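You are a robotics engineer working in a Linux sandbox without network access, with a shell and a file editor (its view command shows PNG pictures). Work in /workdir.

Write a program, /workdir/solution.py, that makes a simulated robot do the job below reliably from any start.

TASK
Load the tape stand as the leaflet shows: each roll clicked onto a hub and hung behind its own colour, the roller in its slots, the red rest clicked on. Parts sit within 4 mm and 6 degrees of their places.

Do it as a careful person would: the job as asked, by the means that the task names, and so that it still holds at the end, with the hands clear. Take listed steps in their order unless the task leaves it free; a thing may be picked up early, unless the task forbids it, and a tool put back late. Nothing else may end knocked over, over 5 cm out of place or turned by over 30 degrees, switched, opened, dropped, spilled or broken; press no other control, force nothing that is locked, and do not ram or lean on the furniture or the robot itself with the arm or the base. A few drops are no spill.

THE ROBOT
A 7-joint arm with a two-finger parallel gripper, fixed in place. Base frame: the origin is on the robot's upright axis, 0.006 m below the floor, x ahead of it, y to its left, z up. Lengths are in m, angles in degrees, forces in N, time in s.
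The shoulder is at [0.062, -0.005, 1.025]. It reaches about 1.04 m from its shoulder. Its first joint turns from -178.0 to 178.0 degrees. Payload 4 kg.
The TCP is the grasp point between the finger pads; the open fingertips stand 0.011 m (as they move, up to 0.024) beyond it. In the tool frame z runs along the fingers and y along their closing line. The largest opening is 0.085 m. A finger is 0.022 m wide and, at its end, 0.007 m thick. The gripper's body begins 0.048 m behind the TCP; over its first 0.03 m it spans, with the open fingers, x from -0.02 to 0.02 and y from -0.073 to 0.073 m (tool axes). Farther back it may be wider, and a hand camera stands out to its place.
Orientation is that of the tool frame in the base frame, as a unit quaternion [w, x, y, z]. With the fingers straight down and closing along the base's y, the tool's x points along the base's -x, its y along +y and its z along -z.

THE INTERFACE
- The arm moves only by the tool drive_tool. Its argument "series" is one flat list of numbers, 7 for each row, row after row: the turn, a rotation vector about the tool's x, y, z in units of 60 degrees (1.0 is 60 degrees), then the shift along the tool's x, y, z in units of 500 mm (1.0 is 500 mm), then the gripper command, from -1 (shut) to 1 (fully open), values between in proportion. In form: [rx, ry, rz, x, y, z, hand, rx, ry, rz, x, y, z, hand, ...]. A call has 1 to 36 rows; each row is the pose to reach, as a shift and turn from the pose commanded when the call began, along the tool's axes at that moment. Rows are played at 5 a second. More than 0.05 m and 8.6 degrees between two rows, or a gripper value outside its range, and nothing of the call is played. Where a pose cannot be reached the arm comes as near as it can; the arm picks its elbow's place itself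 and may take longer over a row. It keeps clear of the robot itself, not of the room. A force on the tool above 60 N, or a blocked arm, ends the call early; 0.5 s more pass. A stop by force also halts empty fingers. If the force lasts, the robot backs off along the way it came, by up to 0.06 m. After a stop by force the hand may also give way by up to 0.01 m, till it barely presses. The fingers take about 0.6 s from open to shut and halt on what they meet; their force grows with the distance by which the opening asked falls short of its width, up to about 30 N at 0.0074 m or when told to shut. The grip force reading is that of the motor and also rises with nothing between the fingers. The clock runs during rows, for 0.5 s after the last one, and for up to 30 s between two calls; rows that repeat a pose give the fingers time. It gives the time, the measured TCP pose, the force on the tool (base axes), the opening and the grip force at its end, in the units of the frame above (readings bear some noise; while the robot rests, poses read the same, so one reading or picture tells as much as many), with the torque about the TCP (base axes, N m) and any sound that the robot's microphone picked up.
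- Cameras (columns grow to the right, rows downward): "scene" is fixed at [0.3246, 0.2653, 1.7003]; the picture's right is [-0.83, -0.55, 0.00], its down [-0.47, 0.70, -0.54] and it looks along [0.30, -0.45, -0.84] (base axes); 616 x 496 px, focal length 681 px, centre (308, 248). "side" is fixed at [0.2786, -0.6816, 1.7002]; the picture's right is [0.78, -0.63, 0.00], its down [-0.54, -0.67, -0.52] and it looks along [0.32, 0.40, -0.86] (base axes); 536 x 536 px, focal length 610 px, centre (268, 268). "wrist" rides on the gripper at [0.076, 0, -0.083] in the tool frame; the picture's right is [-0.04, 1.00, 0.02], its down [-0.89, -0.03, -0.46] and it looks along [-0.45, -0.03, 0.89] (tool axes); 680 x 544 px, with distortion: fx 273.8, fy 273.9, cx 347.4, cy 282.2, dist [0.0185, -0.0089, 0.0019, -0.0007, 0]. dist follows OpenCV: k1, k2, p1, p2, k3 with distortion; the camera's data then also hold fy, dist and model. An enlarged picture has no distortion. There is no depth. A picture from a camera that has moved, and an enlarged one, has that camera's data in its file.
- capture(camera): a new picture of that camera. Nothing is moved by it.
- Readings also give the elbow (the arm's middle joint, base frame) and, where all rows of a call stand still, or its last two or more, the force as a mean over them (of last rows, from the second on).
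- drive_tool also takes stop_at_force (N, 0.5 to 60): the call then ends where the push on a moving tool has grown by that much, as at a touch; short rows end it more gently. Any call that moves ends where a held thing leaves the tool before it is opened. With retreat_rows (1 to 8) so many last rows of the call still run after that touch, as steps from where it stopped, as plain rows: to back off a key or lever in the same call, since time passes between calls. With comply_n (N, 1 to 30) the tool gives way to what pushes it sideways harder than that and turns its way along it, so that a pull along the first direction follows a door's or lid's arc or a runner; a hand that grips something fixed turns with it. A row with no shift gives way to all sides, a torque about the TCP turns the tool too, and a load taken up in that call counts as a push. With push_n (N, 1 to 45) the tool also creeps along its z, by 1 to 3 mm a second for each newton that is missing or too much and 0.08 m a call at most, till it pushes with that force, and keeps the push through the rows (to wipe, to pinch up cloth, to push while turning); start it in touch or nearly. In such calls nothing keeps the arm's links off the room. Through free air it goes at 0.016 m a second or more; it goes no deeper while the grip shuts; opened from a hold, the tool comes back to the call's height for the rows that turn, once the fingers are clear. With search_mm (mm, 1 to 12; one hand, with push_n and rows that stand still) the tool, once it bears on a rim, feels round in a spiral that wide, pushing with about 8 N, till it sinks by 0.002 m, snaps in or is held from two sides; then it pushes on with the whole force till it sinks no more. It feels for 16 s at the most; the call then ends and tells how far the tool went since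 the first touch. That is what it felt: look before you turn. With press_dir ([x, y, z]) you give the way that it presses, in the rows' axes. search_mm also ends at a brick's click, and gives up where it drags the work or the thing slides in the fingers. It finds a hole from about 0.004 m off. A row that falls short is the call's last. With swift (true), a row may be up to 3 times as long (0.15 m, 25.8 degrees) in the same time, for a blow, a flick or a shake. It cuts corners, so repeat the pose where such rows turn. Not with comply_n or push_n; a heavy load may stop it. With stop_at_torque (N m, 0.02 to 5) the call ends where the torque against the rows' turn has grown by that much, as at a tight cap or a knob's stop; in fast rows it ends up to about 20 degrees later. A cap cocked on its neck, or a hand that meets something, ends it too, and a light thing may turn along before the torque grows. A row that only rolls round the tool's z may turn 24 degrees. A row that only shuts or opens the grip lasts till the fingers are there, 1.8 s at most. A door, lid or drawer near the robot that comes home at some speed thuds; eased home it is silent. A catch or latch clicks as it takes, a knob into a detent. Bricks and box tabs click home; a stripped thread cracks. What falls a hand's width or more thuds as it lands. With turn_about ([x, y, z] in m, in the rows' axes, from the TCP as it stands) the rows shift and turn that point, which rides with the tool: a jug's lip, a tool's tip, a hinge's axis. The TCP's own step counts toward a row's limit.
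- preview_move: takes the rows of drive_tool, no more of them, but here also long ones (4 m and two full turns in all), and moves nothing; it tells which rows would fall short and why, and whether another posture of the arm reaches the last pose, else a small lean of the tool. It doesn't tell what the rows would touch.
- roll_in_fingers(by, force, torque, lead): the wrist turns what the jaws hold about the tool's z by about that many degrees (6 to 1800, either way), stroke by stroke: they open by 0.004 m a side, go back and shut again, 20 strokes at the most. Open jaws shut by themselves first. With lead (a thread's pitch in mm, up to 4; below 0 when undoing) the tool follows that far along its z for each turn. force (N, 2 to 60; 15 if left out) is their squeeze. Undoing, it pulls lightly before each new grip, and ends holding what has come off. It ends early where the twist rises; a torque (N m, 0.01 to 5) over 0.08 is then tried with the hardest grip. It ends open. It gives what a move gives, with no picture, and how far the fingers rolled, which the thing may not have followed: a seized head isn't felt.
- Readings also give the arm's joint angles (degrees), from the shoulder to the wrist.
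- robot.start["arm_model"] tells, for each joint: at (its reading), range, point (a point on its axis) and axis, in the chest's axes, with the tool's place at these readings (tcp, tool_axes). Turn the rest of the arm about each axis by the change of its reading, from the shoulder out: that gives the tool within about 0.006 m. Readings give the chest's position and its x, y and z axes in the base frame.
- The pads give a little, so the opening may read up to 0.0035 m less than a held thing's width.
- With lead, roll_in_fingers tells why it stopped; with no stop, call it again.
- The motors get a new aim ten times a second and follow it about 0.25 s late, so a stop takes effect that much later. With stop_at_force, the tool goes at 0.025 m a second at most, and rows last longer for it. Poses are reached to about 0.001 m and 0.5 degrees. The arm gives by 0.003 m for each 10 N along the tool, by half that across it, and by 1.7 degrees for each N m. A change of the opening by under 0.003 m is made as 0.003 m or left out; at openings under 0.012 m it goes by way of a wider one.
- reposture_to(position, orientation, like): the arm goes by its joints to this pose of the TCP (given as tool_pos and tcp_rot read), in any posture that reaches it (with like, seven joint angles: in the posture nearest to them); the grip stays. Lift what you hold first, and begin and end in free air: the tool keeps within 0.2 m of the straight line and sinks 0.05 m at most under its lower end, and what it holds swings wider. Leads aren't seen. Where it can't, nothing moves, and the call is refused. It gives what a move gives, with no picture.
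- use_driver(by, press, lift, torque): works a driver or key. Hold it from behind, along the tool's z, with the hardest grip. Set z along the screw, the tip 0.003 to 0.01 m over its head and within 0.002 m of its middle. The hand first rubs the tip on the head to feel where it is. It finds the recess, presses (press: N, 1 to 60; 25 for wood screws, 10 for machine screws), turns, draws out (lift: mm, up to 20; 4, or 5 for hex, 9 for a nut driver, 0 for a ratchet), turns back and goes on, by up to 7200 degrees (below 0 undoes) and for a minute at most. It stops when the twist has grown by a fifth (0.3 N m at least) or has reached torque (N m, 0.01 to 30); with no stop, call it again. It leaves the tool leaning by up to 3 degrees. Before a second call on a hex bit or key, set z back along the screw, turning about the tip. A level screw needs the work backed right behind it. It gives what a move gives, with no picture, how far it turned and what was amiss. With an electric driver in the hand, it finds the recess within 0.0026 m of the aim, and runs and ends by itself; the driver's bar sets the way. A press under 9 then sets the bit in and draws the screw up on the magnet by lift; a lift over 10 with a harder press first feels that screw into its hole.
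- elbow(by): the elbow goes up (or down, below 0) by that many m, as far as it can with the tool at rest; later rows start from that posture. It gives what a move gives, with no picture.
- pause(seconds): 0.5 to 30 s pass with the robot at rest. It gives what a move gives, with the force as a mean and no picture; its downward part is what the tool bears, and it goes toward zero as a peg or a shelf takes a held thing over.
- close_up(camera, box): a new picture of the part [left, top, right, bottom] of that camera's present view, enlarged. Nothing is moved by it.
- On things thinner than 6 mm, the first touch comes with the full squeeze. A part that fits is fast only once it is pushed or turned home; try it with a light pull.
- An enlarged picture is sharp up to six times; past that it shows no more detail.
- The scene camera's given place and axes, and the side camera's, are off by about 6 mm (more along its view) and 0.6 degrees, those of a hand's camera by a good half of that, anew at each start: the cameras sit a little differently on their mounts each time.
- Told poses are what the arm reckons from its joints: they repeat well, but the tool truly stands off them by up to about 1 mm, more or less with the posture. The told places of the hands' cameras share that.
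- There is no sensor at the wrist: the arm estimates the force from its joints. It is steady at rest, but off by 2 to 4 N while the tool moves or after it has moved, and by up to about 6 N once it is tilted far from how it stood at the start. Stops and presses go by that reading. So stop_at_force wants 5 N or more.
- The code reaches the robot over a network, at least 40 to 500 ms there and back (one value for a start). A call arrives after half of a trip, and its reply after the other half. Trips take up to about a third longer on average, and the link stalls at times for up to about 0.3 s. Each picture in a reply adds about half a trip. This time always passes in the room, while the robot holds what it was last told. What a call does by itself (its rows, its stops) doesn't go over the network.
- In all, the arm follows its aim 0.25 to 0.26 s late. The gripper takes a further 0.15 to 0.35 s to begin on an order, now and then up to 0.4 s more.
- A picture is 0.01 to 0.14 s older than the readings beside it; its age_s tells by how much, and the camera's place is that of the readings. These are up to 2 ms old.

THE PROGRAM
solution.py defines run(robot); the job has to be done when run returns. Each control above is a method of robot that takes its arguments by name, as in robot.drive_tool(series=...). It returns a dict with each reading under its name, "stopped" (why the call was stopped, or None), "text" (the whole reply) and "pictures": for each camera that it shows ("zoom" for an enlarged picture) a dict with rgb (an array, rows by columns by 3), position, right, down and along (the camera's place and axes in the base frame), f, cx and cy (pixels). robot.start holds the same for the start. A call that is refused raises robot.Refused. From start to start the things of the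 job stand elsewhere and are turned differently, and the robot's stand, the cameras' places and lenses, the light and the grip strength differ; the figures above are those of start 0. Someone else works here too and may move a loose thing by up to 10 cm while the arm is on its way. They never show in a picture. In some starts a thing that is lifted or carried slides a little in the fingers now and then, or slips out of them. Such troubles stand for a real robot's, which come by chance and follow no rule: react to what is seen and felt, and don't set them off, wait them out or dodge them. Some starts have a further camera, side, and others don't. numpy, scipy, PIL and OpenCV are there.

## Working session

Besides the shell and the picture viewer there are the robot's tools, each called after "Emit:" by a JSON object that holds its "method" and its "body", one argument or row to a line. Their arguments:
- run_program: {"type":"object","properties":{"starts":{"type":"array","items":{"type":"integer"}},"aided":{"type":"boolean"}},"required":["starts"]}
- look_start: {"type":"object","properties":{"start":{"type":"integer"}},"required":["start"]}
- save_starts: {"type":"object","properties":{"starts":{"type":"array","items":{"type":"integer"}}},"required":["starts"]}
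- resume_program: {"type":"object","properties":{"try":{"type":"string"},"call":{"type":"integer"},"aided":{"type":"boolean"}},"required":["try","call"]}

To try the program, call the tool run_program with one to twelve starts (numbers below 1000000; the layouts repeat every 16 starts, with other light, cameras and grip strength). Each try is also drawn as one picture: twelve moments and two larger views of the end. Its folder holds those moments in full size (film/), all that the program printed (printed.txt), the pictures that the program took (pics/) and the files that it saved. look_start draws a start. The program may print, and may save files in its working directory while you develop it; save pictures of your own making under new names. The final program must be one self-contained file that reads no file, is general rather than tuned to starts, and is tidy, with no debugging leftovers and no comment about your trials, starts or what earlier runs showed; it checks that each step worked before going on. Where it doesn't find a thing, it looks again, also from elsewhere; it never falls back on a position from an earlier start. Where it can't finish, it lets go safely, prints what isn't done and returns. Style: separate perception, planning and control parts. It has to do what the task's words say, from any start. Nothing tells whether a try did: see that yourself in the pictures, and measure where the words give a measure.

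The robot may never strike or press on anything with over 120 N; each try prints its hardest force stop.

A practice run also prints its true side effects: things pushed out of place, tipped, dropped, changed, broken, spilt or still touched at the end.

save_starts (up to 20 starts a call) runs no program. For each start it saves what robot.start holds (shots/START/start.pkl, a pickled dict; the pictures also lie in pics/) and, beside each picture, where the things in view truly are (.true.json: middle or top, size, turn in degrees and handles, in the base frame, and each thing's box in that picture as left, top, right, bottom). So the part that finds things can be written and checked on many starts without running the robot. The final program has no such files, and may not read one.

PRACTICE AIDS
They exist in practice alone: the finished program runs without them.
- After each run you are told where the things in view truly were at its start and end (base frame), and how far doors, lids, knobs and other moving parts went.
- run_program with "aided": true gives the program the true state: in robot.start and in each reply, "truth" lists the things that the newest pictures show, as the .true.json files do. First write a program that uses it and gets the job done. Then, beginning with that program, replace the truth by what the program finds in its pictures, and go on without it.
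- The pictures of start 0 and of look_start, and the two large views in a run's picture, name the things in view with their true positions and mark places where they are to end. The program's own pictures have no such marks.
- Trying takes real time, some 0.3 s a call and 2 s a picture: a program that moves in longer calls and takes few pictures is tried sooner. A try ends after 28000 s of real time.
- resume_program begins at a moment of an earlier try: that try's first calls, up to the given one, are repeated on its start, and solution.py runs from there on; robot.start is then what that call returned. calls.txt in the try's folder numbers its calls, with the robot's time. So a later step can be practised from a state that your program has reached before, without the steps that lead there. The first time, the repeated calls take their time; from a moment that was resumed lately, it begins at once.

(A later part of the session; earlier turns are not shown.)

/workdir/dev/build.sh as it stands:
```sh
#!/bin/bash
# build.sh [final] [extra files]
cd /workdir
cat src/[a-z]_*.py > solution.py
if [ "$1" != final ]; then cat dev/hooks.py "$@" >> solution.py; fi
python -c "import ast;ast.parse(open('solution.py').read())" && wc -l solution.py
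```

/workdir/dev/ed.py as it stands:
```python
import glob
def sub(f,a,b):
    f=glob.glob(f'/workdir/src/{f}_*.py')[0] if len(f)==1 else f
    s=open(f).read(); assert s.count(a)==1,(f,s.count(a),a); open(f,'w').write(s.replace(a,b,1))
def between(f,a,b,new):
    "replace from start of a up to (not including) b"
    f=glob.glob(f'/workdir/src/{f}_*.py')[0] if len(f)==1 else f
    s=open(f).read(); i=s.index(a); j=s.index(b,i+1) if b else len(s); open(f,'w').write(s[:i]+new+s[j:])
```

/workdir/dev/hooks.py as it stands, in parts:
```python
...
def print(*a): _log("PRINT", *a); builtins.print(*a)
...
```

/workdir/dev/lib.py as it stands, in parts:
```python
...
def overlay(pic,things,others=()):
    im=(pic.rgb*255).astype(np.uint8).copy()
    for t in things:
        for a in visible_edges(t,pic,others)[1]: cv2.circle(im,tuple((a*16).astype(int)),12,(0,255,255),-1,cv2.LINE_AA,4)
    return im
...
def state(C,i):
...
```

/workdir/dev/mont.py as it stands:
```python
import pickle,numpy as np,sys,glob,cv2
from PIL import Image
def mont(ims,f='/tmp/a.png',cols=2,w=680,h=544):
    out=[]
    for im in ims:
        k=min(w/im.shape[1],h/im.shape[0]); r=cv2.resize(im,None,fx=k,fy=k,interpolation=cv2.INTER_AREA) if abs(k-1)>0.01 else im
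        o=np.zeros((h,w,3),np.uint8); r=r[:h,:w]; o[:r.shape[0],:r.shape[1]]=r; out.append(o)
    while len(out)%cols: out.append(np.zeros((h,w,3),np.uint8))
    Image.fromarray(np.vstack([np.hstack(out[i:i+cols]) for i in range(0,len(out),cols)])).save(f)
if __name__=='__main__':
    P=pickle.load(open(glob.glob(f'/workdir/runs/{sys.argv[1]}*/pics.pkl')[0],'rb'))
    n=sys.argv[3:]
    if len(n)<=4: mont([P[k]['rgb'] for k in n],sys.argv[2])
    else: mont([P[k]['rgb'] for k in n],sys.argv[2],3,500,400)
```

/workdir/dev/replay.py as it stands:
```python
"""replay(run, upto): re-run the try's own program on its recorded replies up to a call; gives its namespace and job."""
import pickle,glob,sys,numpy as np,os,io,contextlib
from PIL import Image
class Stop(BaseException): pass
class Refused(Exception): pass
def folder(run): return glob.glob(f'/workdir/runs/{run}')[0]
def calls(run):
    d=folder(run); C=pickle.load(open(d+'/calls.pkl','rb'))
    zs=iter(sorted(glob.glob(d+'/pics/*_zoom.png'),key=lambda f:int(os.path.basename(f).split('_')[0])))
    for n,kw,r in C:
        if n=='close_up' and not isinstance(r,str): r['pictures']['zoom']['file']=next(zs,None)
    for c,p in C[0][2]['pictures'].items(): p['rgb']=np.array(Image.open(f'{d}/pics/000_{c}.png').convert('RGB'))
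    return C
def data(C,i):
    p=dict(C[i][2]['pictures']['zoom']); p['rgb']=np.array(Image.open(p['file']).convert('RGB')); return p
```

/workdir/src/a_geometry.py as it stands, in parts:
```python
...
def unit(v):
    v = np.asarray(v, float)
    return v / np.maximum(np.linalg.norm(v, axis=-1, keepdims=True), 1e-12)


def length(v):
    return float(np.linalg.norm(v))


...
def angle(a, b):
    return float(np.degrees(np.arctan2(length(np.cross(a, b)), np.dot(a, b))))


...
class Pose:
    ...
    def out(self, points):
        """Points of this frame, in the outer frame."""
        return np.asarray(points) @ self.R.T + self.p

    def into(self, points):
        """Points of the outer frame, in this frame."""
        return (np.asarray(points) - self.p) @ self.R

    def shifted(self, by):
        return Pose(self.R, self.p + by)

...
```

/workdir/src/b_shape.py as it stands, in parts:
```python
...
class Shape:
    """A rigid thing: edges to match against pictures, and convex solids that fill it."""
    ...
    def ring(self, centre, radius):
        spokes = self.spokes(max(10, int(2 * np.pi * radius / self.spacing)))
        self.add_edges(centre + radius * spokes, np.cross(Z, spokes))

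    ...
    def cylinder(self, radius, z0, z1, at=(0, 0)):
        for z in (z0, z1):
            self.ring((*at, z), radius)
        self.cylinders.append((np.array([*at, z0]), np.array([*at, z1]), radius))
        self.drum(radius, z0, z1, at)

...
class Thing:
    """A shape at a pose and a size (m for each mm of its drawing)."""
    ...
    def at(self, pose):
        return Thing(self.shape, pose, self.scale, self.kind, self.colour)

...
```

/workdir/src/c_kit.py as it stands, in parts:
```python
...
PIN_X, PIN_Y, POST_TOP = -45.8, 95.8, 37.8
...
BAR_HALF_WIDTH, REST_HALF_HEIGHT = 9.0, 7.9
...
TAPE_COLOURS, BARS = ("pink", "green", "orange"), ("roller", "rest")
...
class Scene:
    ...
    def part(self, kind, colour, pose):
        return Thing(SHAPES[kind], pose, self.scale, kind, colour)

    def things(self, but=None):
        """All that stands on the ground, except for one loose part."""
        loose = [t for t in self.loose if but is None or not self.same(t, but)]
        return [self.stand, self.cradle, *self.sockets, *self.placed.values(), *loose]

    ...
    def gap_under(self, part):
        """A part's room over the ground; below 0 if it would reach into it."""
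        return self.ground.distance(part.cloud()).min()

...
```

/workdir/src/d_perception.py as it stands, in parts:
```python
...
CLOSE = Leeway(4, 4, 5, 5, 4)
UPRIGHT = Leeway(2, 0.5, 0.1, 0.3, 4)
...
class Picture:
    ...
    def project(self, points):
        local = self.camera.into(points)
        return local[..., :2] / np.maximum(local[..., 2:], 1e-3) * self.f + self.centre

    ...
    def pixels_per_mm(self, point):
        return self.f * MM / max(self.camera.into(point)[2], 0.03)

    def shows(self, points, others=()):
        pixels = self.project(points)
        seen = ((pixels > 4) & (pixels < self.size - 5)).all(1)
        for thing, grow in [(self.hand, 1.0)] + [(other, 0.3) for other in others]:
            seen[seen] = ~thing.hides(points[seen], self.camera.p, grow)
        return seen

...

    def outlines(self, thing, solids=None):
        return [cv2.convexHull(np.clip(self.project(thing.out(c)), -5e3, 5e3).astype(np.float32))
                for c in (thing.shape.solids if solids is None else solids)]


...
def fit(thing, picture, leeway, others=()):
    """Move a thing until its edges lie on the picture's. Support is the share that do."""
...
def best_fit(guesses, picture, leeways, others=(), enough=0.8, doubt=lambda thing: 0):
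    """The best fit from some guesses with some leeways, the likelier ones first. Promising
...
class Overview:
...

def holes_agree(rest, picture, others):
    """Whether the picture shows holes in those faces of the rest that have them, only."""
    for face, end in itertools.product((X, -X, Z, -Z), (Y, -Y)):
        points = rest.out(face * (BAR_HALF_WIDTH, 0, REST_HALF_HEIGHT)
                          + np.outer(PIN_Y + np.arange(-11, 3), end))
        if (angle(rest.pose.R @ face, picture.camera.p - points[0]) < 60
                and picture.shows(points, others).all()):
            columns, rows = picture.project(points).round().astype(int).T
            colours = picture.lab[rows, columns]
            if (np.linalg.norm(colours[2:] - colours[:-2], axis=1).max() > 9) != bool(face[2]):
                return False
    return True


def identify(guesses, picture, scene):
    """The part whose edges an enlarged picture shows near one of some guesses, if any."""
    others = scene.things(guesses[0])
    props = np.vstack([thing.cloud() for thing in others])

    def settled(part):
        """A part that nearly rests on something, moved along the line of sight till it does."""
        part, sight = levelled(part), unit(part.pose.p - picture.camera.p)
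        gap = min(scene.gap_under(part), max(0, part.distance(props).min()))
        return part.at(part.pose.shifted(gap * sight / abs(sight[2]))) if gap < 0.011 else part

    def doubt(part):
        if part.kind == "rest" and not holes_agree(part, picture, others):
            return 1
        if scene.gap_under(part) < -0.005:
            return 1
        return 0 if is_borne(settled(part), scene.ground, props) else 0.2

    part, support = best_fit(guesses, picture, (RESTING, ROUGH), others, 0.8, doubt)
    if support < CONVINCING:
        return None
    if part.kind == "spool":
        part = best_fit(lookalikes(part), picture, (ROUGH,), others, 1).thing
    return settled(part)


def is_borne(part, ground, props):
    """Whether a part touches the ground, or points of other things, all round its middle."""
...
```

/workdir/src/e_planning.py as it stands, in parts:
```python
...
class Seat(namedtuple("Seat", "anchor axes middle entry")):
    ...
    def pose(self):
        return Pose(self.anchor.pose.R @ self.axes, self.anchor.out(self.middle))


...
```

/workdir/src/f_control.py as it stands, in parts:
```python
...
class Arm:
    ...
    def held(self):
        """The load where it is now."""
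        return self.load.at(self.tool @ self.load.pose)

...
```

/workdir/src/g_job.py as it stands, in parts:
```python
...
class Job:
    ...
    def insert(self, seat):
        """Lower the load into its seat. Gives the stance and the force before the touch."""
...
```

View /tmp/a.png

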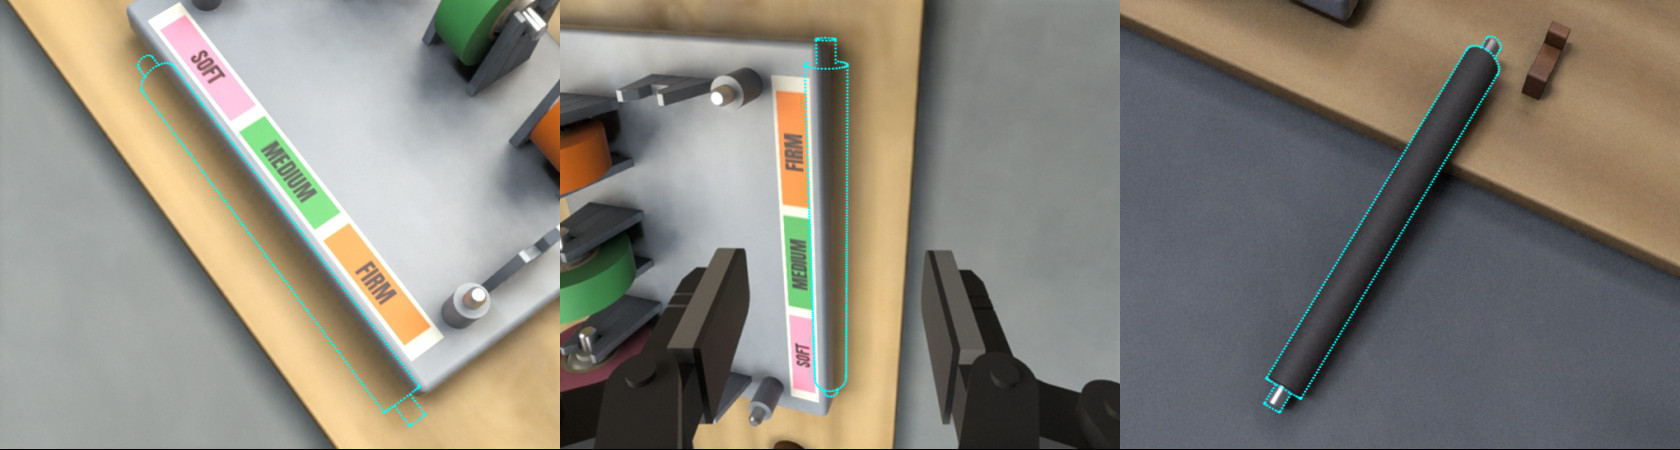

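```bash
cd /workdir/dev; cat > /tmp/v2.py <<'E'
import sys; sys.path.insert(0,'/workdir/dev')
from lib import *
import glob,os
T=[];F=[]
def lab(s,pts,oth):
    pts=pts[s.pic.shows(pts,oth)]; u,v=s.pic.project(pts).round().astype(int).T; return s.pic.lab[v,u]
for d in sorted(glob.glob('/workdir/runs/01[12]_*')):
    C=calls(os.path.basename(d))
    for i,c in enumerate(C):
        if c[0]!='close_up': continue
        st=c[2]['state']
        if (st.get('found') or [0])[0]=='roller':
            s=state(C,i); p=s.found; oth=s.scene.things(p); p=fit(p,s.pic,CLOSE,oth).thing
            side=unit(np.cross(p.into(s.pic.camera.p),Z))
            body=lab(s,p.out([z*Z+a*side for z in range(-80,81,8) for a in (-5,0,5)]),oth)
            sh=[]
            for e in (1,-1):
                c=lab(s,p.out([e*z*Z+a*side for z in (93,96,99) for a in np.arange(-3,3.1,.5)]),oth)
                if len(c)>30: sh.append((c[:,0]-1.5*np.hypot(c[:,1],c[:,2])).max()-np.median(body[:,0]))
            tr=[x for x in s.truth if 'roller' in x['name']]; ok=tr and length(p.pose.p-tr[0]['centre'])<0.02
            (T if ok else F).append((round(float(np.mean(sh or [99]))),round(float(np.percentile(np.hypot(body[:,1],body[:,2]),85)))))
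print(sorted(T),len(T)); print(sorted(F))
E
python /tmp/v2.py
```

```text
[(21, 1), (22, 7), (29, 6), (30, 8), (31, 11), (31, 11), (33, 6), (34, 4), (35, 1), (35, 4), (36, 4), (37, 1), (37, 3), (39, 3), (40, 4), (50, 7), (54, 3), (58, 1), (58, 1), (58, 8), (59, 5), (61, 6), (62, 1), (62, 4), (62, 4), (62, 4), (62, 11), (63, 12), (65, 7), (66, 3), (67, 1), (67, 3)] 32
[(-56, 59), (-36, 24), (-29, 24), (-25, 21), (-23, 25), (-22, 24), (-21, 23), (-20, 25), (-17, 19), (-17, 21), (-12, 19), (-11, 20), (-7, 19), (14, 17)]
```

```bash
cd /workdir/dev; cat > /tmp/e.py <<'E'
import sys; sys.path.insert(0,'/workdir/dev')
from ed import *
sub('d','''    def outlines(self''','''    def lab_at(self, points, others):
        columns, rows = self.project(points[self.shows(points, others)]).round().astype(int).T
        return self.lab[rows, columns]

    def outlines(self''')
between('d','def holes_agree','def identify','''def holes_agree(rest, picture, others):
    """Whether the picture shows holes in those faces of the rest that have them, only."""
    for face, end in itertools.product((X, -X, Z, -Z), (Y, -Y)):
        points = rest.out(face * (BAR_HALF_WIDTH, 0, REST_HALF_HEIGHT)
                          + np.outer(PIN_Y + np.arange(-11, 3), end))
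        colours = picture.lab_at(points, others)
        facing = angle(rest.pose.R @ face, picture.camera.p - points[0]) < 60
        if facing and len(colours) == len(points):
            contrast = np.linalg.norm(colours[2:] - colours[:-2], axis=1).max()
            if (contrast > 9) != bool(face[2]):
                return False
    return True


def stubs_shine(roller, picture, others):
    """Whether the picture shows bright steel at the roller's ends, as no shadow would."""
    side = unit(np.cross(roller.into(picture.camera.p), Z))

    def colours(lengths):
        points = [z * Z + a * side for z in lengths for a in np.arange(-3, 3.1, 0.5)]
        return picture.lab_at(roller.out(points), others)

    body, *stubs = map(colours, (range(-80, 81, 8), (93, 96, 99), (-93, -96, -99)))
    shines = [(stub[:, 0] - 1.5 * np.hypot(stub[:, 1], stub[:, 2])).max()
              for stub in stubs if len(stub) > 30]
    return len(shines) > 0 and len(body) > 0 and np.mean(shines) > np.median(body[:, 0]) + 10


''')
sub('d','''        return part.at(part.pose.shifted(gap * sight / abs(sight[2]))) if gap < 0.011 else part
''','''        near = gap < (0.011 if part.kind in BARS else 0.004)
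        return part.at(part.pose.shifted(near * gap * sight / abs(sight[2])))
''')
sub('d','''        if scene.gap_under(part) < -0.005:
            return 1
        return 0 if is_borne(settled(part), scene.ground, props) else 0.2
''','''        if scene.gap_under(part) < -0.005:
            return 1
        dull = part.kind == "roller" and not stubs_shine(part, picture, others)
        return 0.2 * dull + 0.2 * (not is_borne(settled(part), scene.ground, props))
''')
E
python /tmp/e.py; cat >> chaos.py <<'E'
E
cd ..; dev/build.sh; python - <<'E'
import sys; sys.path.insert(0,'/workdir/dev')
from lib import *
for run,i in (('012_start3',361),('012_start3',424),('012_start1',306),('011_start7',243),('011_start23',227)):
    C=calls(run); s=state(C,i); p=identify(s.guesses,s.pic,s.scene); print(p and s.scene.stand.into(p.pose.p))
E
```

```text
1972 solution.py
None
None
[-166.6858 -175.2468    5.706 ]
[ -55.5998 -282.6294   13.8973]
[  75.5768 -280.4633    7.9   ]
```

Emit:
{"method": "run_program", "body": {
  "starts": [100,101,102,103,104,105,106,107,108,109,110,111]
}}

```text
start 100: the program ran to its end; ended at 568 s after 328 calls; force stops 0; side effects: none; picture: runs/013_start100/film.png
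truly, at the start (base frame, m): tape hub middle [0.644, -0.114, 0.772], turned -91.0 degrees; tape hub middle [0.646, -0.026, 0.772], turned -91.0 degrees; tape hub middle [0.648, 0.061, 0.772], turned -91.0 degrees; guide roller middle [0.621, -0.597, 0.762], turned -1.0 degrees; pink marking tape roll middle [0.763, 0.046, 0.756], turned 119.0 degrees; green marking tape roll middle [0.749, -0.038, 0.756], turned -7.0 degrees; orange marking tape roll middle [0.76, -0.11, 0.756], turned 128.0 degrees; red tape rest middle [0.742, -0.668, 0.754], turned -103.0 degrees
truly, at the end (base frame, m): tape hub middle [0.728, -0.377, 0.804], turned -1.0 degrees; tape hub middle [0.73, -0.311, 0.804], turned -1.0 degrees; tape hub middle [0.73, -0.245, 0.804], turned -1.0 degrees; guide roller middle [0.671, -0.31, 0.789], turned -2.0 degrees; pink marking tape roll middle [0.73, -0.245, 0.804], turned 179.0 degrees; green marking tape roll middle [0.73, -0.311, 0.804], turned -1.0 degrees; orange marking tape roll middle [0.728, -0.377, 0.804], turned 179.0 degrees; red tape rest middle [0.639, -0.309, 0.794], turned -92.0 degrees; tape stand base middle [0.685, -0.31, 0.78], turned -91.0 degrees; tape stand parts board middle [0.701, -0.311, 0.747], turned -91.0 degrees; tape stand leaflet middle [0.975, -0.23, 0.863], turned -90.0 degrees
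Trying again: the orange slipped out of the fingers.
The tape stand is loaded.

start 101: the program ran to its end; ended at 452 s after 283 calls; force stops 0; side effects: none; picture: runs/013_start101/film.png
truly, at the start (base frame, m): tape hub middle [0.609, 0.156, 0.871], turned -79.0 degrees; tape hub middle [0.593, 0.241, 0.871], turned -79.0 degrees; tape hub middle [0.577, 0.326, 0.871], turned -79.0 degrees; guide roller middle [0.687, -0.316, 0.862], turned 11.0 degrees; pink marking tape roll middle [0.707, 0.189, 0.856], turned 102.0 degrees; green marking tape roll middle [0.707, 0.356, 0.856], turned -101.0 degrees; orange marking tape roll middle [0.7, 0.261, 0.856], turned 118.0 degrees; red tape rest middle [0.816, -0.397, 0.854], turned 129.0 degrees
truly, at the end (base frame, m): tape hub middle [0.746, -0.081, 0.903], turned -169.0 degrees; tape hub middle [0.733, -0.017, 0.903], turned -169.0 degrees; tape hub middle [0.721, 0.047, 0.903], turned -169.0 degrees; guide roller middle [0.677, -0.028, 0.889], turned 11.0 degrees; pink marking tape roll middle [0.721, 0.047, 0.903], turned -169.0 degrees; green marking tape roll middle [0.733, -0.017, 0.903], turned -169.0 degrees; orange marking tape roll middle [0.746, -0.081, 0.903], turned 11.0 degrees; red tape rest middle [0.645, -0.034, 0.893], turned 101.0 degrees; tape stand base middle [0.69, -0.025, 0.879], turned -79.0 degrees; tape stand parts board middle [0.705, -0.023, 0.847], turned -79.0 degrees; tape stand leaflet middle [0.968, 0.024, 0.98], turned -80.0 degrees
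The tape stand is loaded.

start 102: the program ran to its end; ended at 493 s after 306 calls; force stops 0; side effects: none; picture: runs/013_start102/film.png
truly, at the start (base frame, m): tape hub middle [0.542, 0.077, 0.696], turned -84.0 degrees; tape hub middle [0.535, 0.155, 0.696], turned -84.0 degrees; tape hub middle [0.527, 0.233, 0.696], turned -84.0 degrees; guide roller middle [0.575, -0.355, 0.687], turned 6.0 degrees; pink marking tape roll middle [0.656, 0.239, 0.682], turned -50.0 degrees; green marking tape roll middle [0.664, 0.096, 0.682], turned 40.0 degrees; orange marking tape roll middle [0.63, 0.167, 0.682], turned -158.0 degrees; red tape rest middle [0.656, -0.376, 0.681], turned -119.0 degrees; tape stand base middle [0.6, -0.093, 0.703], turned -84.0 degrees; tape stand parts board middle [0.614, -0.092, 0.674], turned -84.0 degrees; tape stand leaflet middle [0.855, -0.04, 0.79], turned -82.0 degrees
truly, at the end (base frame, m): tape hub middle [0.646, -0.147, 0.725], turned 5.0 degrees; tape hub middle [0.639, -0.09, 0.725], turned 6.0 degrees; tape hub middle [0.634, -0.03, 0.725], turned -175.0 degrees; guide roller middle [0.589, -0.095, 0.712], turned 6.0 degrees; pink marking tape roll middle [0.634, -0.03, 0.725], turned 5.0 degrees; green marking tape roll middle [0.639, -0.09, 0.725], turned -174.0 degrees; orange marking tape roll middle [0.646, -0.147, 0.725], turned -175.0 degrees; red tape rest middle [0.559, -0.097, 0.716], turned 96.0 degrees; tape stand base middle [0.6, -0.093, 0.703], turned -84.0 degrees; tape stand parts board middle [0.614, -0.092, 0.674], turned -84.0 degrees; tape stand leaflet middle [0.855, -0.04, 0.79], turned -82.0 degrees
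Trying again: the fingers did not get hold of the pink.
The tape stand is loaded.

start 103: the program ran to its end; ended at 1031 s after 505 calls; force stops 0; side effects: none; picture: runs/013_start103/film.png
truly, at the start (base frame, m): tape hub middle [0.602, 0.046, 0.791], turned -94.0 degrees; tape hub middle [0.607, 0.131, 0.791], turned -94.0 degrees; tape hub middle [0.613, 0.216, 0.791], turned -94.0 degrees; guide roller middle [0.562, -0.424, 0.781], turned -4.0 degrees; pink marking tape roll middle [0.724, 0.114, 0.776], turned 177.0 degrees; green marking tape roll middle [0.743, 0.224, 0.776], turned 86.0 degrees; orange marking tape roll middle [0.712, 0.031, 0.776], turned 83.0 degrees; red tape rest middle [0.692, -0.431, 0.774], turned 103.0 degrees
truly, at the end (base frame, m): tape hub middle [0.673, -0.214, 0.822], turned -4.0 degrees; tape hub middle [0.678, -0.149, 0.822], turned 176.0 degrees; tape hub middle [0.682, -0.085, 0.822], turned 176.0 degrees; guide roller middle [0.622, -0.147, 0.808], turned -4.0 degrees; pink marking tape roll middle [0.682, -0.085, 0.822], turned 176.0 degrees; green marking tape roll middle [0.678, -0.149, 0.822], turned -4.0 degrees; orange marking tape roll middle [0.673, -0.214, 0.822], turned 176.0 degrees; red tape rest middle [0.589, -0.144, 0.812], turned -94.0 degrees; tape stand base middle [0.634, -0.147, 0.799], turned -94.0 degrees; tape stand parts board middle [0.65, -0.148, 0.767], turned -94.0 degrees; tape stand leaflet middle [0.928, -0.204, 0.879], turned -88.0 degrees
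Trying again: the roller does not go into its seat as it is held.
Trying again: the roller does not go into its seat as it is held.
Trying again: the fingers did not get hold of the rest.
The tape stand is loaded.

start 104: the program ran to its end; ended at 567 s after 336 calls; force stops 0; side effects: none; picture: runs/013_start104/film.png
truly, at the start (base frame, m): tape hub middle [0.61, -0.076, 0.876], turned -88.0 degrees; tape hub middle [0.608, 0.013, 0.876], turned -88.0 degrees; tape hub middle [0.605, 0.102, 0.876], turned -175.0 degrees; guide roller middle [0.613, -0.569, 0.865], turned 2.0 degrees; pink marking tape roll middle [0.718, 0.022, 0.86], turned -125.0 degrees; green marking tape roll middle [0.72, 0.098, 0.86], turned -116.0 degrees; orange marking tape roll middle [0.723, -0.08, 0.86], turned -74.0 degrees; red tape rest middle [0.733, -0.629, 0.858], turned 99.0 degrees
truly, at the end (base frame, m): tape hub middle [0.709, -0.34, 0.908], turned 2.0 degrees; tape hub middle [0.708, -0.272, 0.908], turned 2.0 degrees; tape hub middle [0.705, -0.206, 0.908], turned -178.0 degrees; guide roller middle [0.649, -0.275, 0.894], turned -178.0 degrees; pink marking tape roll middle [0.705, -0.206, 0.908], turned -178.0 degrees; green marking tape roll middle [0.708, -0.272, 0.908], turned -178.0 degrees; orange marking tape roll middle [0.709, -0.34, 0.908], turned 2.0 degrees; red tape rest middle [0.616, -0.275, 0.898], turned 92.0 degrees; tape stand base middle [0.663, -0.274, 0.884], turned -88.0 degrees; tape stand parts board middle [0.678, -0.274, 0.85], turned -88.0 degrees; tape stand leaflet middle [0.948, -0.257, 0.981], turned -88.0 degrees
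Trying again: the pink is not where it was.
Trying again: the roller slipped out of the fingers.
The tape stand is loaded.

start 105: the program ran to its end; ended at 472 s after 314 calls; force stops 0; side effects: none; picture: runs/013_start105/film.png
truly, at the start (base frame, m): tape hub middle [0.65, -0.084, 0.759], turned -97.0 degrees; tape hub middle [0.66, -0.007, 0.759], turned -97.0 degrees; tape hub middle [0.669, 0.069, 0.759], turned -97.0 degrees; guide roller middle [0.59, -0.503, 0.75], turned -7.0 degrees; pink marking tape roll middle [0.754, 0.068, 0.745], turned 100.0 degrees; green marking tape roll middle [0.756, -0.109, 0.745], turned -32.0 degrees; orange marking tape roll middle [0.765, -0.009, 0.745], turned 172.0 degrees; red tape rest middle [0.685, -0.509, 0.744], turned 46.0 degrees
truly, at the end (base frame, m): tape hub middle [0.702, -0.32, 0.787], turned -7.0 degrees; tape hub middle [0.708, -0.263, 0.787], turned -7.0 degrees; tape hub middle [0.716, -0.206, 0.787], turned 173.0 degrees; guide roller middle [0.659, -0.256, 0.774], turned -7.0 degrees; pink marking tape roll middle [0.716, -0.206, 0.787], turned 173.0 degrees; green marking tape roll middle [0.708, -0.263, 0.787], turned -7.0 degrees; orange marking tape roll middle [0.702, -0.32, 0.787], turned 173.0 degrees; red tape rest middle [0.63, -0.254, 0.778], turned -97.0 degrees; tape stand base middle [0.67, -0.259, 0.766], turned -97.0 degrees; tape stand parts board middle [0.683, -0.26, 0.737], turned -97.0 degrees; tape stand leaflet middle [0.939, -0.289, 0.852], turned -98.0 degrees
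Trying again: the orange slipped out of the fingers.
The tape stand is loaded.

start 106: the program ran to its end; ended at 431 s after 296 calls; force stops 0; side effects: none; picture: runs/013_start106/film.png
truly, at the start (base frame, m): tape hub middle [0.625, 0.173, 0.786], turned -80.0 degrees; tape hub middle [0.611, 0.251, 0.786], turned -80.0 degrees; tape hub middle [0.597, 0.33, 0.786], turned -5.0 degrees; guide roller middle [0.692, -0.261, 0.777], turned 10.0 degrees; pink marking tape roll middle [0.711, 0.261, 0.772], turned -103.0 degrees; green marking tape roll middle [0.685, 0.349, 0.772], turned 165.0 degrees; orange marking tape roll middle [0.75, 0.187, 0.772], turned 180.0 degrees; red tape rest middle [0.777, -0.272, 0.77], turned 69.0 degrees
truly, at the end (base frame, m): tape hub middle [0.747, -0.046, 0.815], turned 10.0 degrees; tape hub middle [0.737, 0.013, 0.815], turned -170.0 degrees; tape hub middle [0.727, 0.073, 0.815], turned 10.0 degrees; guide roller middle [0.685, 0.003, 0.802], turned 10.0 degrees; pink marking tape roll middle [0.727, 0.073, 0.815], turned -170.0 degrees; green marking tape roll middle [0.737, 0.013, 0.815], turned -170.0 degrees; orange marking tape roll middle [0.747, -0.046, 0.815], turned -170.0 degrees; red tape rest middle [0.656, -0.001, 0.806], turned 100.0 degrees; tape stand base middle [0.697, 0.006, 0.793], turned -80.0 degrees; tape stand parts board middle [0.711, 0.008, 0.763], turned -80.0 degrees; tape stand leaflet middle [0.958, 0.06, 0.877], turned -81.0 degrees
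The tape stand is loaded.

start 107: the program ran to its end; ended at 519 s after 294 calls; force stops 0; side effects: none; picture: runs/013_start107/film.png
truly, at the start (base frame, m): tape hub middle [0.596, -0.158, 0.856], turned -52.0 degrees; tape hub middle [0.609, -0.074, 0.856], turned -99.0 degrees; tape hub middle [0.622, 0.011, 0.856], turned -120.0 degrees; guide roller middle [0.511, -0.622, 0.846], turned -9.0 degrees; pink marking tape roll middle [0.748, -0.019, 0.841], turned -77.0 degrees; green marking tape roll middle [0.709, -0.106, 0.841], turned 92.0 degrees; orange marking tape roll middle [0.706, -0.198, 0.841], turned -35.0 degrees; red tape rest middle [0.584, -0.714, 0.84], turned 29.0 degrees
truly, at the end (base frame, m): tape hub middle [0.643, -0.423, 0.888], turned -9.0 degrees; tape hub middle [0.652, -0.36, 0.888], turned -9.0 degrees; tape hub middle [0.663, -0.296, 0.888], turned 171.0 degrees; guide roller middle [0.597, -0.351, 0.874], turned -9.0 degrees; pink marking tape roll middle [0.663, -0.296, 0.888], turned -9.0 degrees; green marking tape roll middle [0.652, -0.36, 0.888], turned 171.0 degrees; orange marking tape roll middle [0.643, -0.423, 0.888], turned -9.0 degrees; red tape rest middle [0.566, -0.346, 0.878], turned -99.0 degrees; tape stand base middle [0.61, -0.353, 0.864], turned -99.0 degrees; tape stand parts board middle [0.625, -0.356, 0.832], turned -99.0 degrees; tape stand leaflet middle [0.878, -0.507, 0.955], turned -96.0 degrees
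The tape stand is loaded.

start 108: the program ran to its end; ended at 554 s after 345 calls; force stops 0; side effects: none; picture: runs/013_start108/film.png
truly, at the start (base frame, m): tape hub middle [0.651, 0.066, 0.843], turned 20.0 degrees; tape hub middle [0.614, 0.17, 0.847], turned -85.0 degrees; tape hub middle [0.607, 0.251, 0.847], turned -85.0 degrees; guide roller middle [0.652, -0.362, 0.838], turned 5.0 degrees; pink marking tape roll middle [0.733, 0.269, 0.833], turned -19.0 degrees; green marking tape roll middle [0.746, 0.115, 0.833], turned -160.0 degrees; orange marking tape roll middle [0.716, 0.202, 0.833], turned -172.0 degrees; red tape rest middle [0.773, -0.408, 0.831], turned 44.0 degrees; tape stand base middle [0.681, -0.09, 0.855], turned -85.0 degrees
truly, at the end (base frame, m): tape hub middle [0.727, -0.147, 0.877], turned 5.0 degrees; tape hub middle [0.721, -0.085, 0.877], turned 5.0 degrees; tape hub middle [0.717, -0.025, 0.877], turned -175.0 degrees; guide roller middle [0.669, -0.09, 0.864], turned 5.0 degrees; pink marking tape roll middle [0.717, -0.025, 0.877], turned 5.0 degrees; green marking tape roll middle [0.721, -0.085, 0.877], turned -175.0 degrees; orange marking tape roll middle [0.727, -0.147, 0.877], turned -175.0 degrees; red tape rest middle [0.638, -0.093, 0.868], turned -85.0 degrees; tape stand base middle [0.681, -0.09, 0.855], turned -85.0 degrees; tape stand parts board middle [0.695, -0.088, 0.824], turned -85.0 degrees; tape stand leaflet middle [0.96, -0.149, 0.955], turned -86.0 degrees
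Trying again: the roller slipped out of the fingers.
The tape stand is loaded.

start 109: the program ran to its end; ended at 536 s after 287 calls; force stops 0; side effects: none; picture: runs/013_start109/film.png
truly, at the start (base frame, m): tape hub middle [0.57, -0.183, 0.691], turned -102.0 degrees; tape hub middle [0.586, -0.11, 0.691], turned -102.0 degrees; tape hub middle [0.601, -0.036, 0.691], turned -102.0 degrees; guide roller middle [0.478, -0.589, 0.682], turned -12.0 degrees; pink marking tape roll middle [0.663, -0.19, 0.678], turned 124.0 degrees; green marking tape roll middle [0.691, -0.036, 0.678], turned -178.0 degrees; orange marking tape roll middle [0.683, -0.116, 0.678], turned 17.0 degrees; red tape rest middle [0.571, -0.596, 0.676], turned -98.0 degrees; tape stand base middle [0.576, -0.356, 0.698], turned -102.0 degrees; tape stand parts board middle [0.589, -0.359, 0.67], turned -102.0 degrees
truly, at the end (base frame, m): tape hub middle [0.601, -0.418, 0.719], turned -12.0 degrees; tape hub middle [0.613, -0.364, 0.719], turned -12.0 degrees; tape hub middle [0.624, -0.308, 0.719], turned -12.0 degrees; guide roller middle [0.565, -0.353, 0.706], turned -12.0 degrees; pink marking tape roll middle [0.624, -0.308, 0.719], turned 168.0 degrees; green marking tape roll middle [0.613, -0.364, 0.719], turned 168.0 degrees; orange marking tape roll middle [0.601, -0.418, 0.719], turned -12.0 degrees; red tape rest middle [0.537, -0.348, 0.71], turned -101.0 degrees; tape stand base middle [0.576, -0.356, 0.698], turned -102.0 degrees; tape stand parts board middle [0.589, -0.359, 0.67], turned -102.0 degrees; tape stand leaflet middle [0.843, -0.395, 0.775], turned -103.0 degrees
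The tape stand is loaded.

start 110: the program ran to its end; ended at 495 s after 316 calls; force stops 0; side effects: none; picture: runs/013_start110/film.png
truly, at the start (base frame, m): tape hub middle [0.602, 0.004, 0.782], turned 100.0 degrees; tape hub middle [0.608, 0.091, 0.782], turned 73.0 degrees; tape hub middle [0.613, 0.178, 0.782], turned -43.0 degrees; guide roller middle [0.56, -0.475, 0.772], turned -4.0 degrees; pink marking tape roll middle [0.724, 0.069, 0.766], turned 155.0 degrees; green marking tape roll middle [0.713, -0.02, 0.766], turned -124.0 degrees; orange marking tape roll middle [0.708, 0.184, 0.766], turned -40.0 degrees; red tape rest middle [0.656, -0.554, 0.765], turned -138.0 degrees
truly, at the end (base frame, m): tape hub middle [0.674, -0.261, 0.814], turned 176.0 degrees; tape hub middle [0.679, -0.195, 0.814], turned -3.0 degrees; tape hub middle [0.683, -0.13, 0.814], turned -4.0 degrees; guide roller middle [0.623, -0.191, 0.799], turned -4.0 degrees; pink marking tape roll middle [0.683, -0.13, 0.814], turned 176.0 degrees; green marking tape roll middle [0.679, -0.195, 0.814], turned 177.0 degrees; orange marking tape roll middle [0.674, -0.261, 0.814], turned -4.0 degrees; red tape rest middle [0.589, -0.19, 0.804], turned 86.0 degrees; tape stand base middle [0.635, -0.193, 0.79], turned -94.0 degrees; tape stand parts board middle [0.65, -0.194, 0.757], turned -94.0 degrees; tape stand leaflet middle [0.925, -0.186, 0.887], turned -96.0 degrees
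Trying again: the pink is not where it was.
Trying again: the roller slipped out of the fingers.
The tape stand is loaded.

start 111: the program ran to its end; ended at 495 s after 287 calls; force stops 0; side effects: none; picture: runs/013_start111/film.png
truly, at the start (base frame, m): tape hub middle [0.576, 0.1, 0.776], turned -82.0 degrees; tape hub middle [0.564, 0.185, 0.776], turned -82.0 degrees; tape hub middle [0.551, 0.269, 0.776], turned -82.0 degrees; guide roller middle [0.633, -0.367, 0.766], turned 8.0 degrees; pink marking tape roll middle [0.711, 0.102, 0.761], turned -174.0 degrees; green marking tape roll middle [0.696, 0.194, 0.761], turned 55.0 degrees; orange marking tape roll middle [0.653, 0.307, 0.761], turned -113.0 degrees; red tape rest middle [0.795, -0.364, 0.76], turned -30.0 degrees; tape stand base middle [0.647, -0.081, 0.784], turned -82.0 degrees
truly, at the end (base frame, m): tape hub middle [0.7, -0.139, 0.808], turned 8.0 degrees; tape hub middle [0.689, -0.075, 0.808], turned 8.0 degrees; tape hub middle [0.68, -0.011, 0.808], turned -172.0 degrees; guide roller middle [0.634, -0.083, 0.794], turned 8.0 degrees; pink marking tape roll middle [0.68, -0.011, 0.808], turned -172.0 degrees; green marking tape roll middle [0.689, -0.075, 0.808], turned 8.0 degrees; orange marking tape roll middle [0.7, -0.139, 0.808], turned -172.0 degrees; red tape rest middle [0.603, -0.088, 0.798], turned -82.0 degrees; tape stand base middle [0.647, -0.081, 0.784], turned -82.0 degrees; tape stand parts board middle [0.662, -0.079, 0.752], turned -82.0 degrees; tape stand leaflet middle [0.921, -0.014, 0.879], turned -84.0 degrees
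Trying again: the green is not where it was.
The tape stand is loaded.
```

```bash
cd /workdir; awk '/STEP roller/{f=1} f' runs/013_start103/log.txt | head -24 | cut -c1-150; echo ...; grep -B5 -A3 "not get hold" runs/013_start103/log.txt runs/013_start102/log.txt -h | cut -c1-150; grep -h "left the tool" runs/013_*/log.txt | cut -c1-70
```

```text
[198 376s] === STEP roller
[203 383s] identify OK 2 sup 0.87 roller/ [ -56.4 -281.7   13.7] tilt 90.0 hd 89.9 cpu 0.2
[204 383s] identify OK 4 sup 0.97 rest/ [  74.9 -279.5    7.9] tilt 90.0 hd 106.9 up 0.0 cpu 0.2
[204 383s] surveyed ['roller', 'rest'] cpu 1.2
[204 383s] plan_grip cost 0.1 tilt 0 camhd 86 hold [ 17.2   0.  -39.9] open 32 skew 0 q [-37.  58.  -0.  60.   0.  63. 124.] cpu 1.1
[209 399s] identify OK 7 sup 0.81 roller/ [ -55.8 -281.5   14. ] tilt 90.0 hd 90.0 cpu 0.2
[214 408s] feel [ 0.2  0.2 -0.8] 0.23deg F [-1.3 -1.5 -1. ]
[215 410s] closed 17.7 F [-1.1 -1.  -2. ]
[216 412s] plan_placing cost 0.3 tilt 10 camhd 86 hold [ 17.2   0.  -39.9] open 32 skew 0 q [-11.  42.  -0.  89.  -2.  39.  99.] cpu 0.0
[221 420s] load sup 0.70 slid [-0.   0.1 -0.8] 0.4deg roller/ [-13.3  -0.9  87.6] tilt 89.7 hd -90.1 w 17.7 cpu 18.5
[222 420s] seat sup 0.84 [ 0.  -0.3  0.1] [0.1 0.1 0. ]
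[224 443s] feel [-0.3 -0.7  0.1] 0.43deg F [ 1.4 -0.7 -1.1]
[228 450s] feel [-0.5 -0.3  0.5] 0.36deg F [-0.5 -1.6 -3.1]
[229 450s] load sup 0.70 slid [-1.7  0.9 -2.4] 1.6deg roller/ [-13.3  -2.4  44.8] tilt 88.3 hd -89.8 w 17.7 cpu 16.4
[232 471s] load sup 0.75 slid [ 0.8 -1.   3.3] 2.3deg roller/ [-14.2   1.1  84. ] tilt 92.3 hd -90.2 w 17.7 cpu 0.5
[233 471s] seat sup 0.83 [ 0.1 -0.3 -0. ] [0.1 0.  0. ]
[235 476s] feel [-0.4  0.3  0.3] 0.19deg F [-0.2 -3.7 -0.7]
[239 484s] feel [0.2 0.2 0.5] 0.42deg F [-1.8 -0.6 -0.3]
[240 484s] load sup 0.71 slid [  1.5   1.6 -10.6] 8.0deg roller/ [-13.7   1.5  52.8] tilt 81.9 hd -90.4 w 17.7 cpu 0.6
[245 492s] load sup 0.66 slid [-1.2 -0.3  4. ] 3.1deg roller/ [-13.    0.1  82.2] tilt 93.3 hd -89.8 w 17.7 cpu 15.8
[246 492s] seat sup 0.83 [ 0.  -0.3 -0.2] [0.1 0.  0.1]
[248 512s] feel [0.5 0.7 0.4] 0.53deg F [-0.6  0.4 -2.3]
[252 519s] NOTE drive_tool ['stopped in row 9: the force on the tool changed by as much as was aske'] F [-1.5, -0.9, -1.0] w 0.0177
[252 519s] feel [ 1.6 -0.8  8.7] 0.93deg F [-1.5 -0.9 -1. ]
...
[413 869s] === STEP rest
[413 869s] plan_grip cost 0.3 tilt 20 camhd -77 hold [ 0.  14.3 20.6] open 32 skew 0 q [-29.  71.  -0.  34.  17.  63. -54.] cpu 0.5
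[420 886s] identify OK 7 sup 0.97 rest/ [  74.8 -278.9    7.9] tilt 90.0 hd 106.9 up 0.0 cpu 0.2
[425 895s] NOTE drive_tool ['stopped in row 7: the force on the tool changed by as much as was aske'] F [-0.9, -0.5, -2.7] w 0.0325
[425 895s] feel [ 1.5  0.6 13.3] 0.52deg F [-0.9 -0.5 -2.7]
[426 897s] PRINT Trying again: the fingers did not get hold of the rest.
[426 897s] === STEP rest
[431 905s] identify OK 24 sup 0.89 rest/ [  37.4 -236.3    7.9] tilt 90.0 hd 107.2 up 0.0 cpu 0.2
[431 905s] surveyed ['rest'] cpu 1.5
--
[32 57s] surveyed ['pink', 'green', 'orange', 'hub', 'hub', 'hub'] cpu 4.4
[32 57s] plan_grip cost 0.0 tilt 0 camhd 30 hold [ 0.   0.  14.1] open 66 skew 0 q [22. 67.  0. 58.  0. 55.  8.] cpu 0.0
[36 69s] identify OK 1 sup 0.94 roll/pink [ 87.5 325.4   8.7] tilt 0.0 hd 176.6 cpu 0.2
[40 76s] feel [-0.5  0.2  0.2] 0.12deg F [ 0.2 -0.9  1.8]
[41 78s] closed 0.0 F [ 0.1 -0.9  1.8]
[43 81s] PRINT Trying again: the fingers did not get hold of the pink.
[43 81s] === STEP pink
[48 86s] identify OK 12 sup 0.93 roll/pink [ 24.7 336.1   8.7] tilt 0.0 hd 175.9 cpu 0.2
[49 86s] identify no 2 sup 0.11 roller/ [146.2 111.1  -0.3] tilt 89.9 hd 90.0 cpu 0.7
[200 330s] NOTE reposture_to ['heard: thud', 'stopped: the held thing 
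[232 396s] NOTE drive_tool ['stopped in row 6: the held thing left the
[233 397s] NOTE drive_tool ['stopped in row 1: the held thing left the
[188 284s] NOTE drive_tool ['stopped in row 4: the held thing left the
[245 379s] NOTE reposture_to ['stopped: the held thing left the tool; 
[229 350s] NOTE drive_tool ['stopped in row 7: the held thing left the
```

```bash
cd /workdir/dev; cat > /tmp/v2.py <<'E'
import sys; sys.path.insert(0,'/workdir/dev')
from lib import *
ims=[]
C=calls('013_start103'); L=state(C,221).load
for i in (221,229,232,240,245):
    s=state(C,i); e=L.at(s.tool@L.pose); oth=s.scene.things()
    R=[best_fit([e],s.pic,(lw,),oth) for lw in (UPRIGHT,CLOSE)]
    print(i,[(round(f.support,2),((f.thing.pose.p-e.pose.p)*1e3).round(1),round(angle(f.thing.pose.z,e.pose.z),1)) for f in R],s.pic.faintest_edge,s.pic.pixels_per_mm(e.pose.p))
    if i==229: 
        a=(s.pic.rgb*255).astype(np.uint8); b=overlay(s.pic,[R[0].thing],oth); c=overlay(s.pic,[e],oth); w=a.shape[1]//2
        ims+=[x[:,w-110:w+110] for x in (a,b,c)]
mont(ims,cols=3,w=400,h=990)
E
python /tmp/v2.py
```

```text
221 [(0.69, array([-0.1, -1.2,  0.6]), 0.3), (0.7, array([-0. , -0. ,  0.8]), 0.4)] 0.8959804952144623 2.688580781180007
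229 [(0.63, array([ 0.5, -0.1,  0.4]), 0.2), (0.64, array([ 0.4, -1.7, -6.3]), 0.9)] 0.8521830260753632 2.6885741950267565
232 [(0.74, array([-0. , -1.2,  0.1]), 0.1), (0.75, array([ 0. , -0.9, -0.2]), 0.5)] 0.8928683280944825 2.722270620283666
240 [(0.6, array([-0.1,  0.1,  0.2]), 0.0), (0.6, array([-0. ,  0.2,  0.2]), 0.1)] 0.8495240986347199 2.7311241226933936
245 [(0.68, array([ 0.2, -1.4,  0.6]), 0.1), (0.69, array([ 0.2, -1.3,  0.3]), 0.5)] 0.8839616775512695 2.6780881866676385
```

View /tmp/a.png

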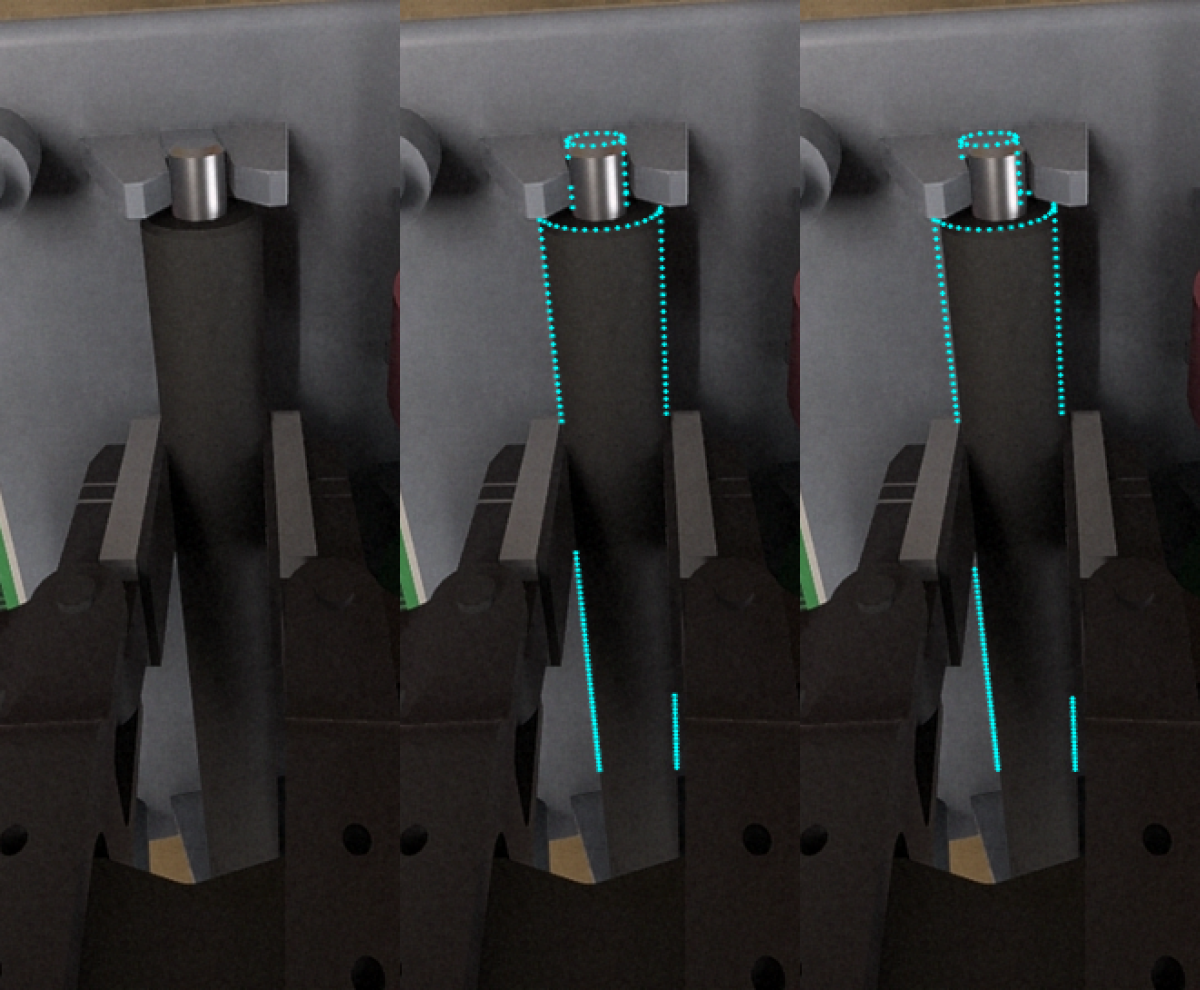

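```bash
cd /workdir/dev; cat > /tmp/v2.py <<'E'
import sys; sys.path.insert(0,'/workdir/dev')
from lib import *
import glob,os
S=[]
for d in sorted(glob.glob('/workdir/runs/013_*')):
    C=calls(os.path.basename(d)); n=0
    for i,c in enumerate(C):
        if c[0]=='close_up' and 'look_at_load' in c[2]['state']['who'] and c[2]['state']['load'][0]=='roller' and n<2: S.append(state(C,i)); n+=1
for r,b,a,ch in ((9,90.1,100.5,0),(9,90.1,100,0),(9,90.1,99.5,0),(9,90.1,99,0),(9,90.1,99.5,1),(8.9,90.1,99.5,0),(9.1,90.1,99.5,0)):
    sh=Shape(1.5); sh.cylinder(r,-b,b); sh.cylinder(4,-a,a)
    if ch: sh.ring((0,0,a+1),3); sh.ring((0,0,-a-1),3)
    v=[best_fit([Thing(sh,s.held.pose,s.held.scale,'roller')],s.pic,(UPRIGHT,),s.scene.things()).support for s in S]
    print(r,b,a,ch,round(np.mean(v),3),round(min(v),3))
E
python /tmp/v2.py; cd ..; grep -h " load sup" runs/01[013]_*/log.txt | awk '{l=$0; gsub(/[\[\]]/," "); for(i=1;i<=NF;i++) if($i=="slid"){m=sqrt($(i+1)^2+$(i+2)^2+$(i+3)^2); if(m>3.3) print substr(l,1,110)}}' | grep -v "w 17.7"| grep -v "sup 0.[67].*roller" | head -20; grep -h -B3 "left the tool" runs/013_*/log.txt | grep -E "closed|load|NOTE" | cut -c1-100
```

```text
9 90.1 100.5 0 0.682 0.374
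9 90.1 100 0 0.753 0.603
9 90.1 99.5 0 0.667 0.477
9 90.1 99 0 0.699 0.423
9 90.1 99.5 1 0.69 0.49
8.9 90.1 99.5 0 0.63 0.385
9.1 90.1 99.5 0 0.659 0.544
[159 241s] load sup 0.88 slid [ 8.2  0.5 17.1] 8.0deg spool/green [42.6 -0.6 59.1] tilt 85.3 hd -83.2 ERR [ 0.
[267 408s] load sup 0.75 slid [ 1.8 -0.7 -5.4] 0.6deg rest/ [-41.1   2.1  90.1] tilt 89.7 hd 89.3 up 1.6 ERR [
[275 417s] load sup 0.87 slid [-1.7  0.6  2.8] 0.2deg rest/ [-38.6  -2.   47.9] tilt 89.8 hd 90.0 up 0.2 ERR [
[269 399s] load sup 0.86 slid [-0.6 -0.2 -3.8] 0.8deg rest/ [-46.3   2.7  94.1] tilt 90.5 hd -90.0 up 0.5 ERR 
[228 389s] load sup 0.90 slid [-3.1 -0.5  2.2] 0.4deg spool/orange [ 43.5 -60.3 100.6] tilt 90.2 hd -89.9 ERR 
[135 221s] load sup 0.92 slid [ 5.   0.3 -2.1] 1.7deg spool/green [ 43.6  -5.2 100.9] tilt 91.4 hd -89.2 ERR [
[46 77s] load sup 0.94 slid [ 0.3 -0.3  4.6] 0.4deg roll/pink [-69.5 317.   62.6] tilt 0.4 hd -169.5 ERR [0.2 
[78 140s] load sup 0.92 slid [ 0.3 -0.   3.9] 1.4deg spool/pink [42.3 66.1 97.3] tilt 88.7 hd -90.1 ERR [0.1 0
[105 166s] load sup 0.93 slid [-1.5  0.4 -3.9] 0.8deg roll/green [-76.9 289.1  73.3] tilt 1.2 hd 176.7 w 56.4 
[194 300s] load sup 0.93 slid [-11.7   0.    2.8] 0.9deg spool/orange [ 42.3 -53.8 103.2] tilt 89.1 hd -90.8 w
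[196 320s] closed 58.2 F [ 1.3  0.3 -0.3]
[200 330s] NOTE reposture_to ['heard: thud', 'stopped: the held thing left the tool; the commanded p
[231 394s] closed 18.6 F [-1.4  0.9  1. ]
[232 396s] NOTE drive_tool ['stopped in row 6: the held thing left the tool; the commanded pose is '
[233 397s] NOTE drive_tool ['stopped in row 1: the held thing left the tool; the commanded pose is '
[186 281s] closed 50.9 F [1.3 2.3 1.7]
[188 284s] NOTE drive_tool ['stopped in row 4: the held thing left the tool; the commanded pose is '
[241 370s] closed 17.3 F [0.6 0.5 0.1]
[245 379s] NOTE reposture_to ['stopped: the held thing left the tool; the commanded pose is now the 
[228 348s] closed 17.8 F [-0.4 -0.9  0.9]
[229 350s] NOTE drive_tool ['stopped in row 7: the held thing left the tool; the commanded pose is '
```

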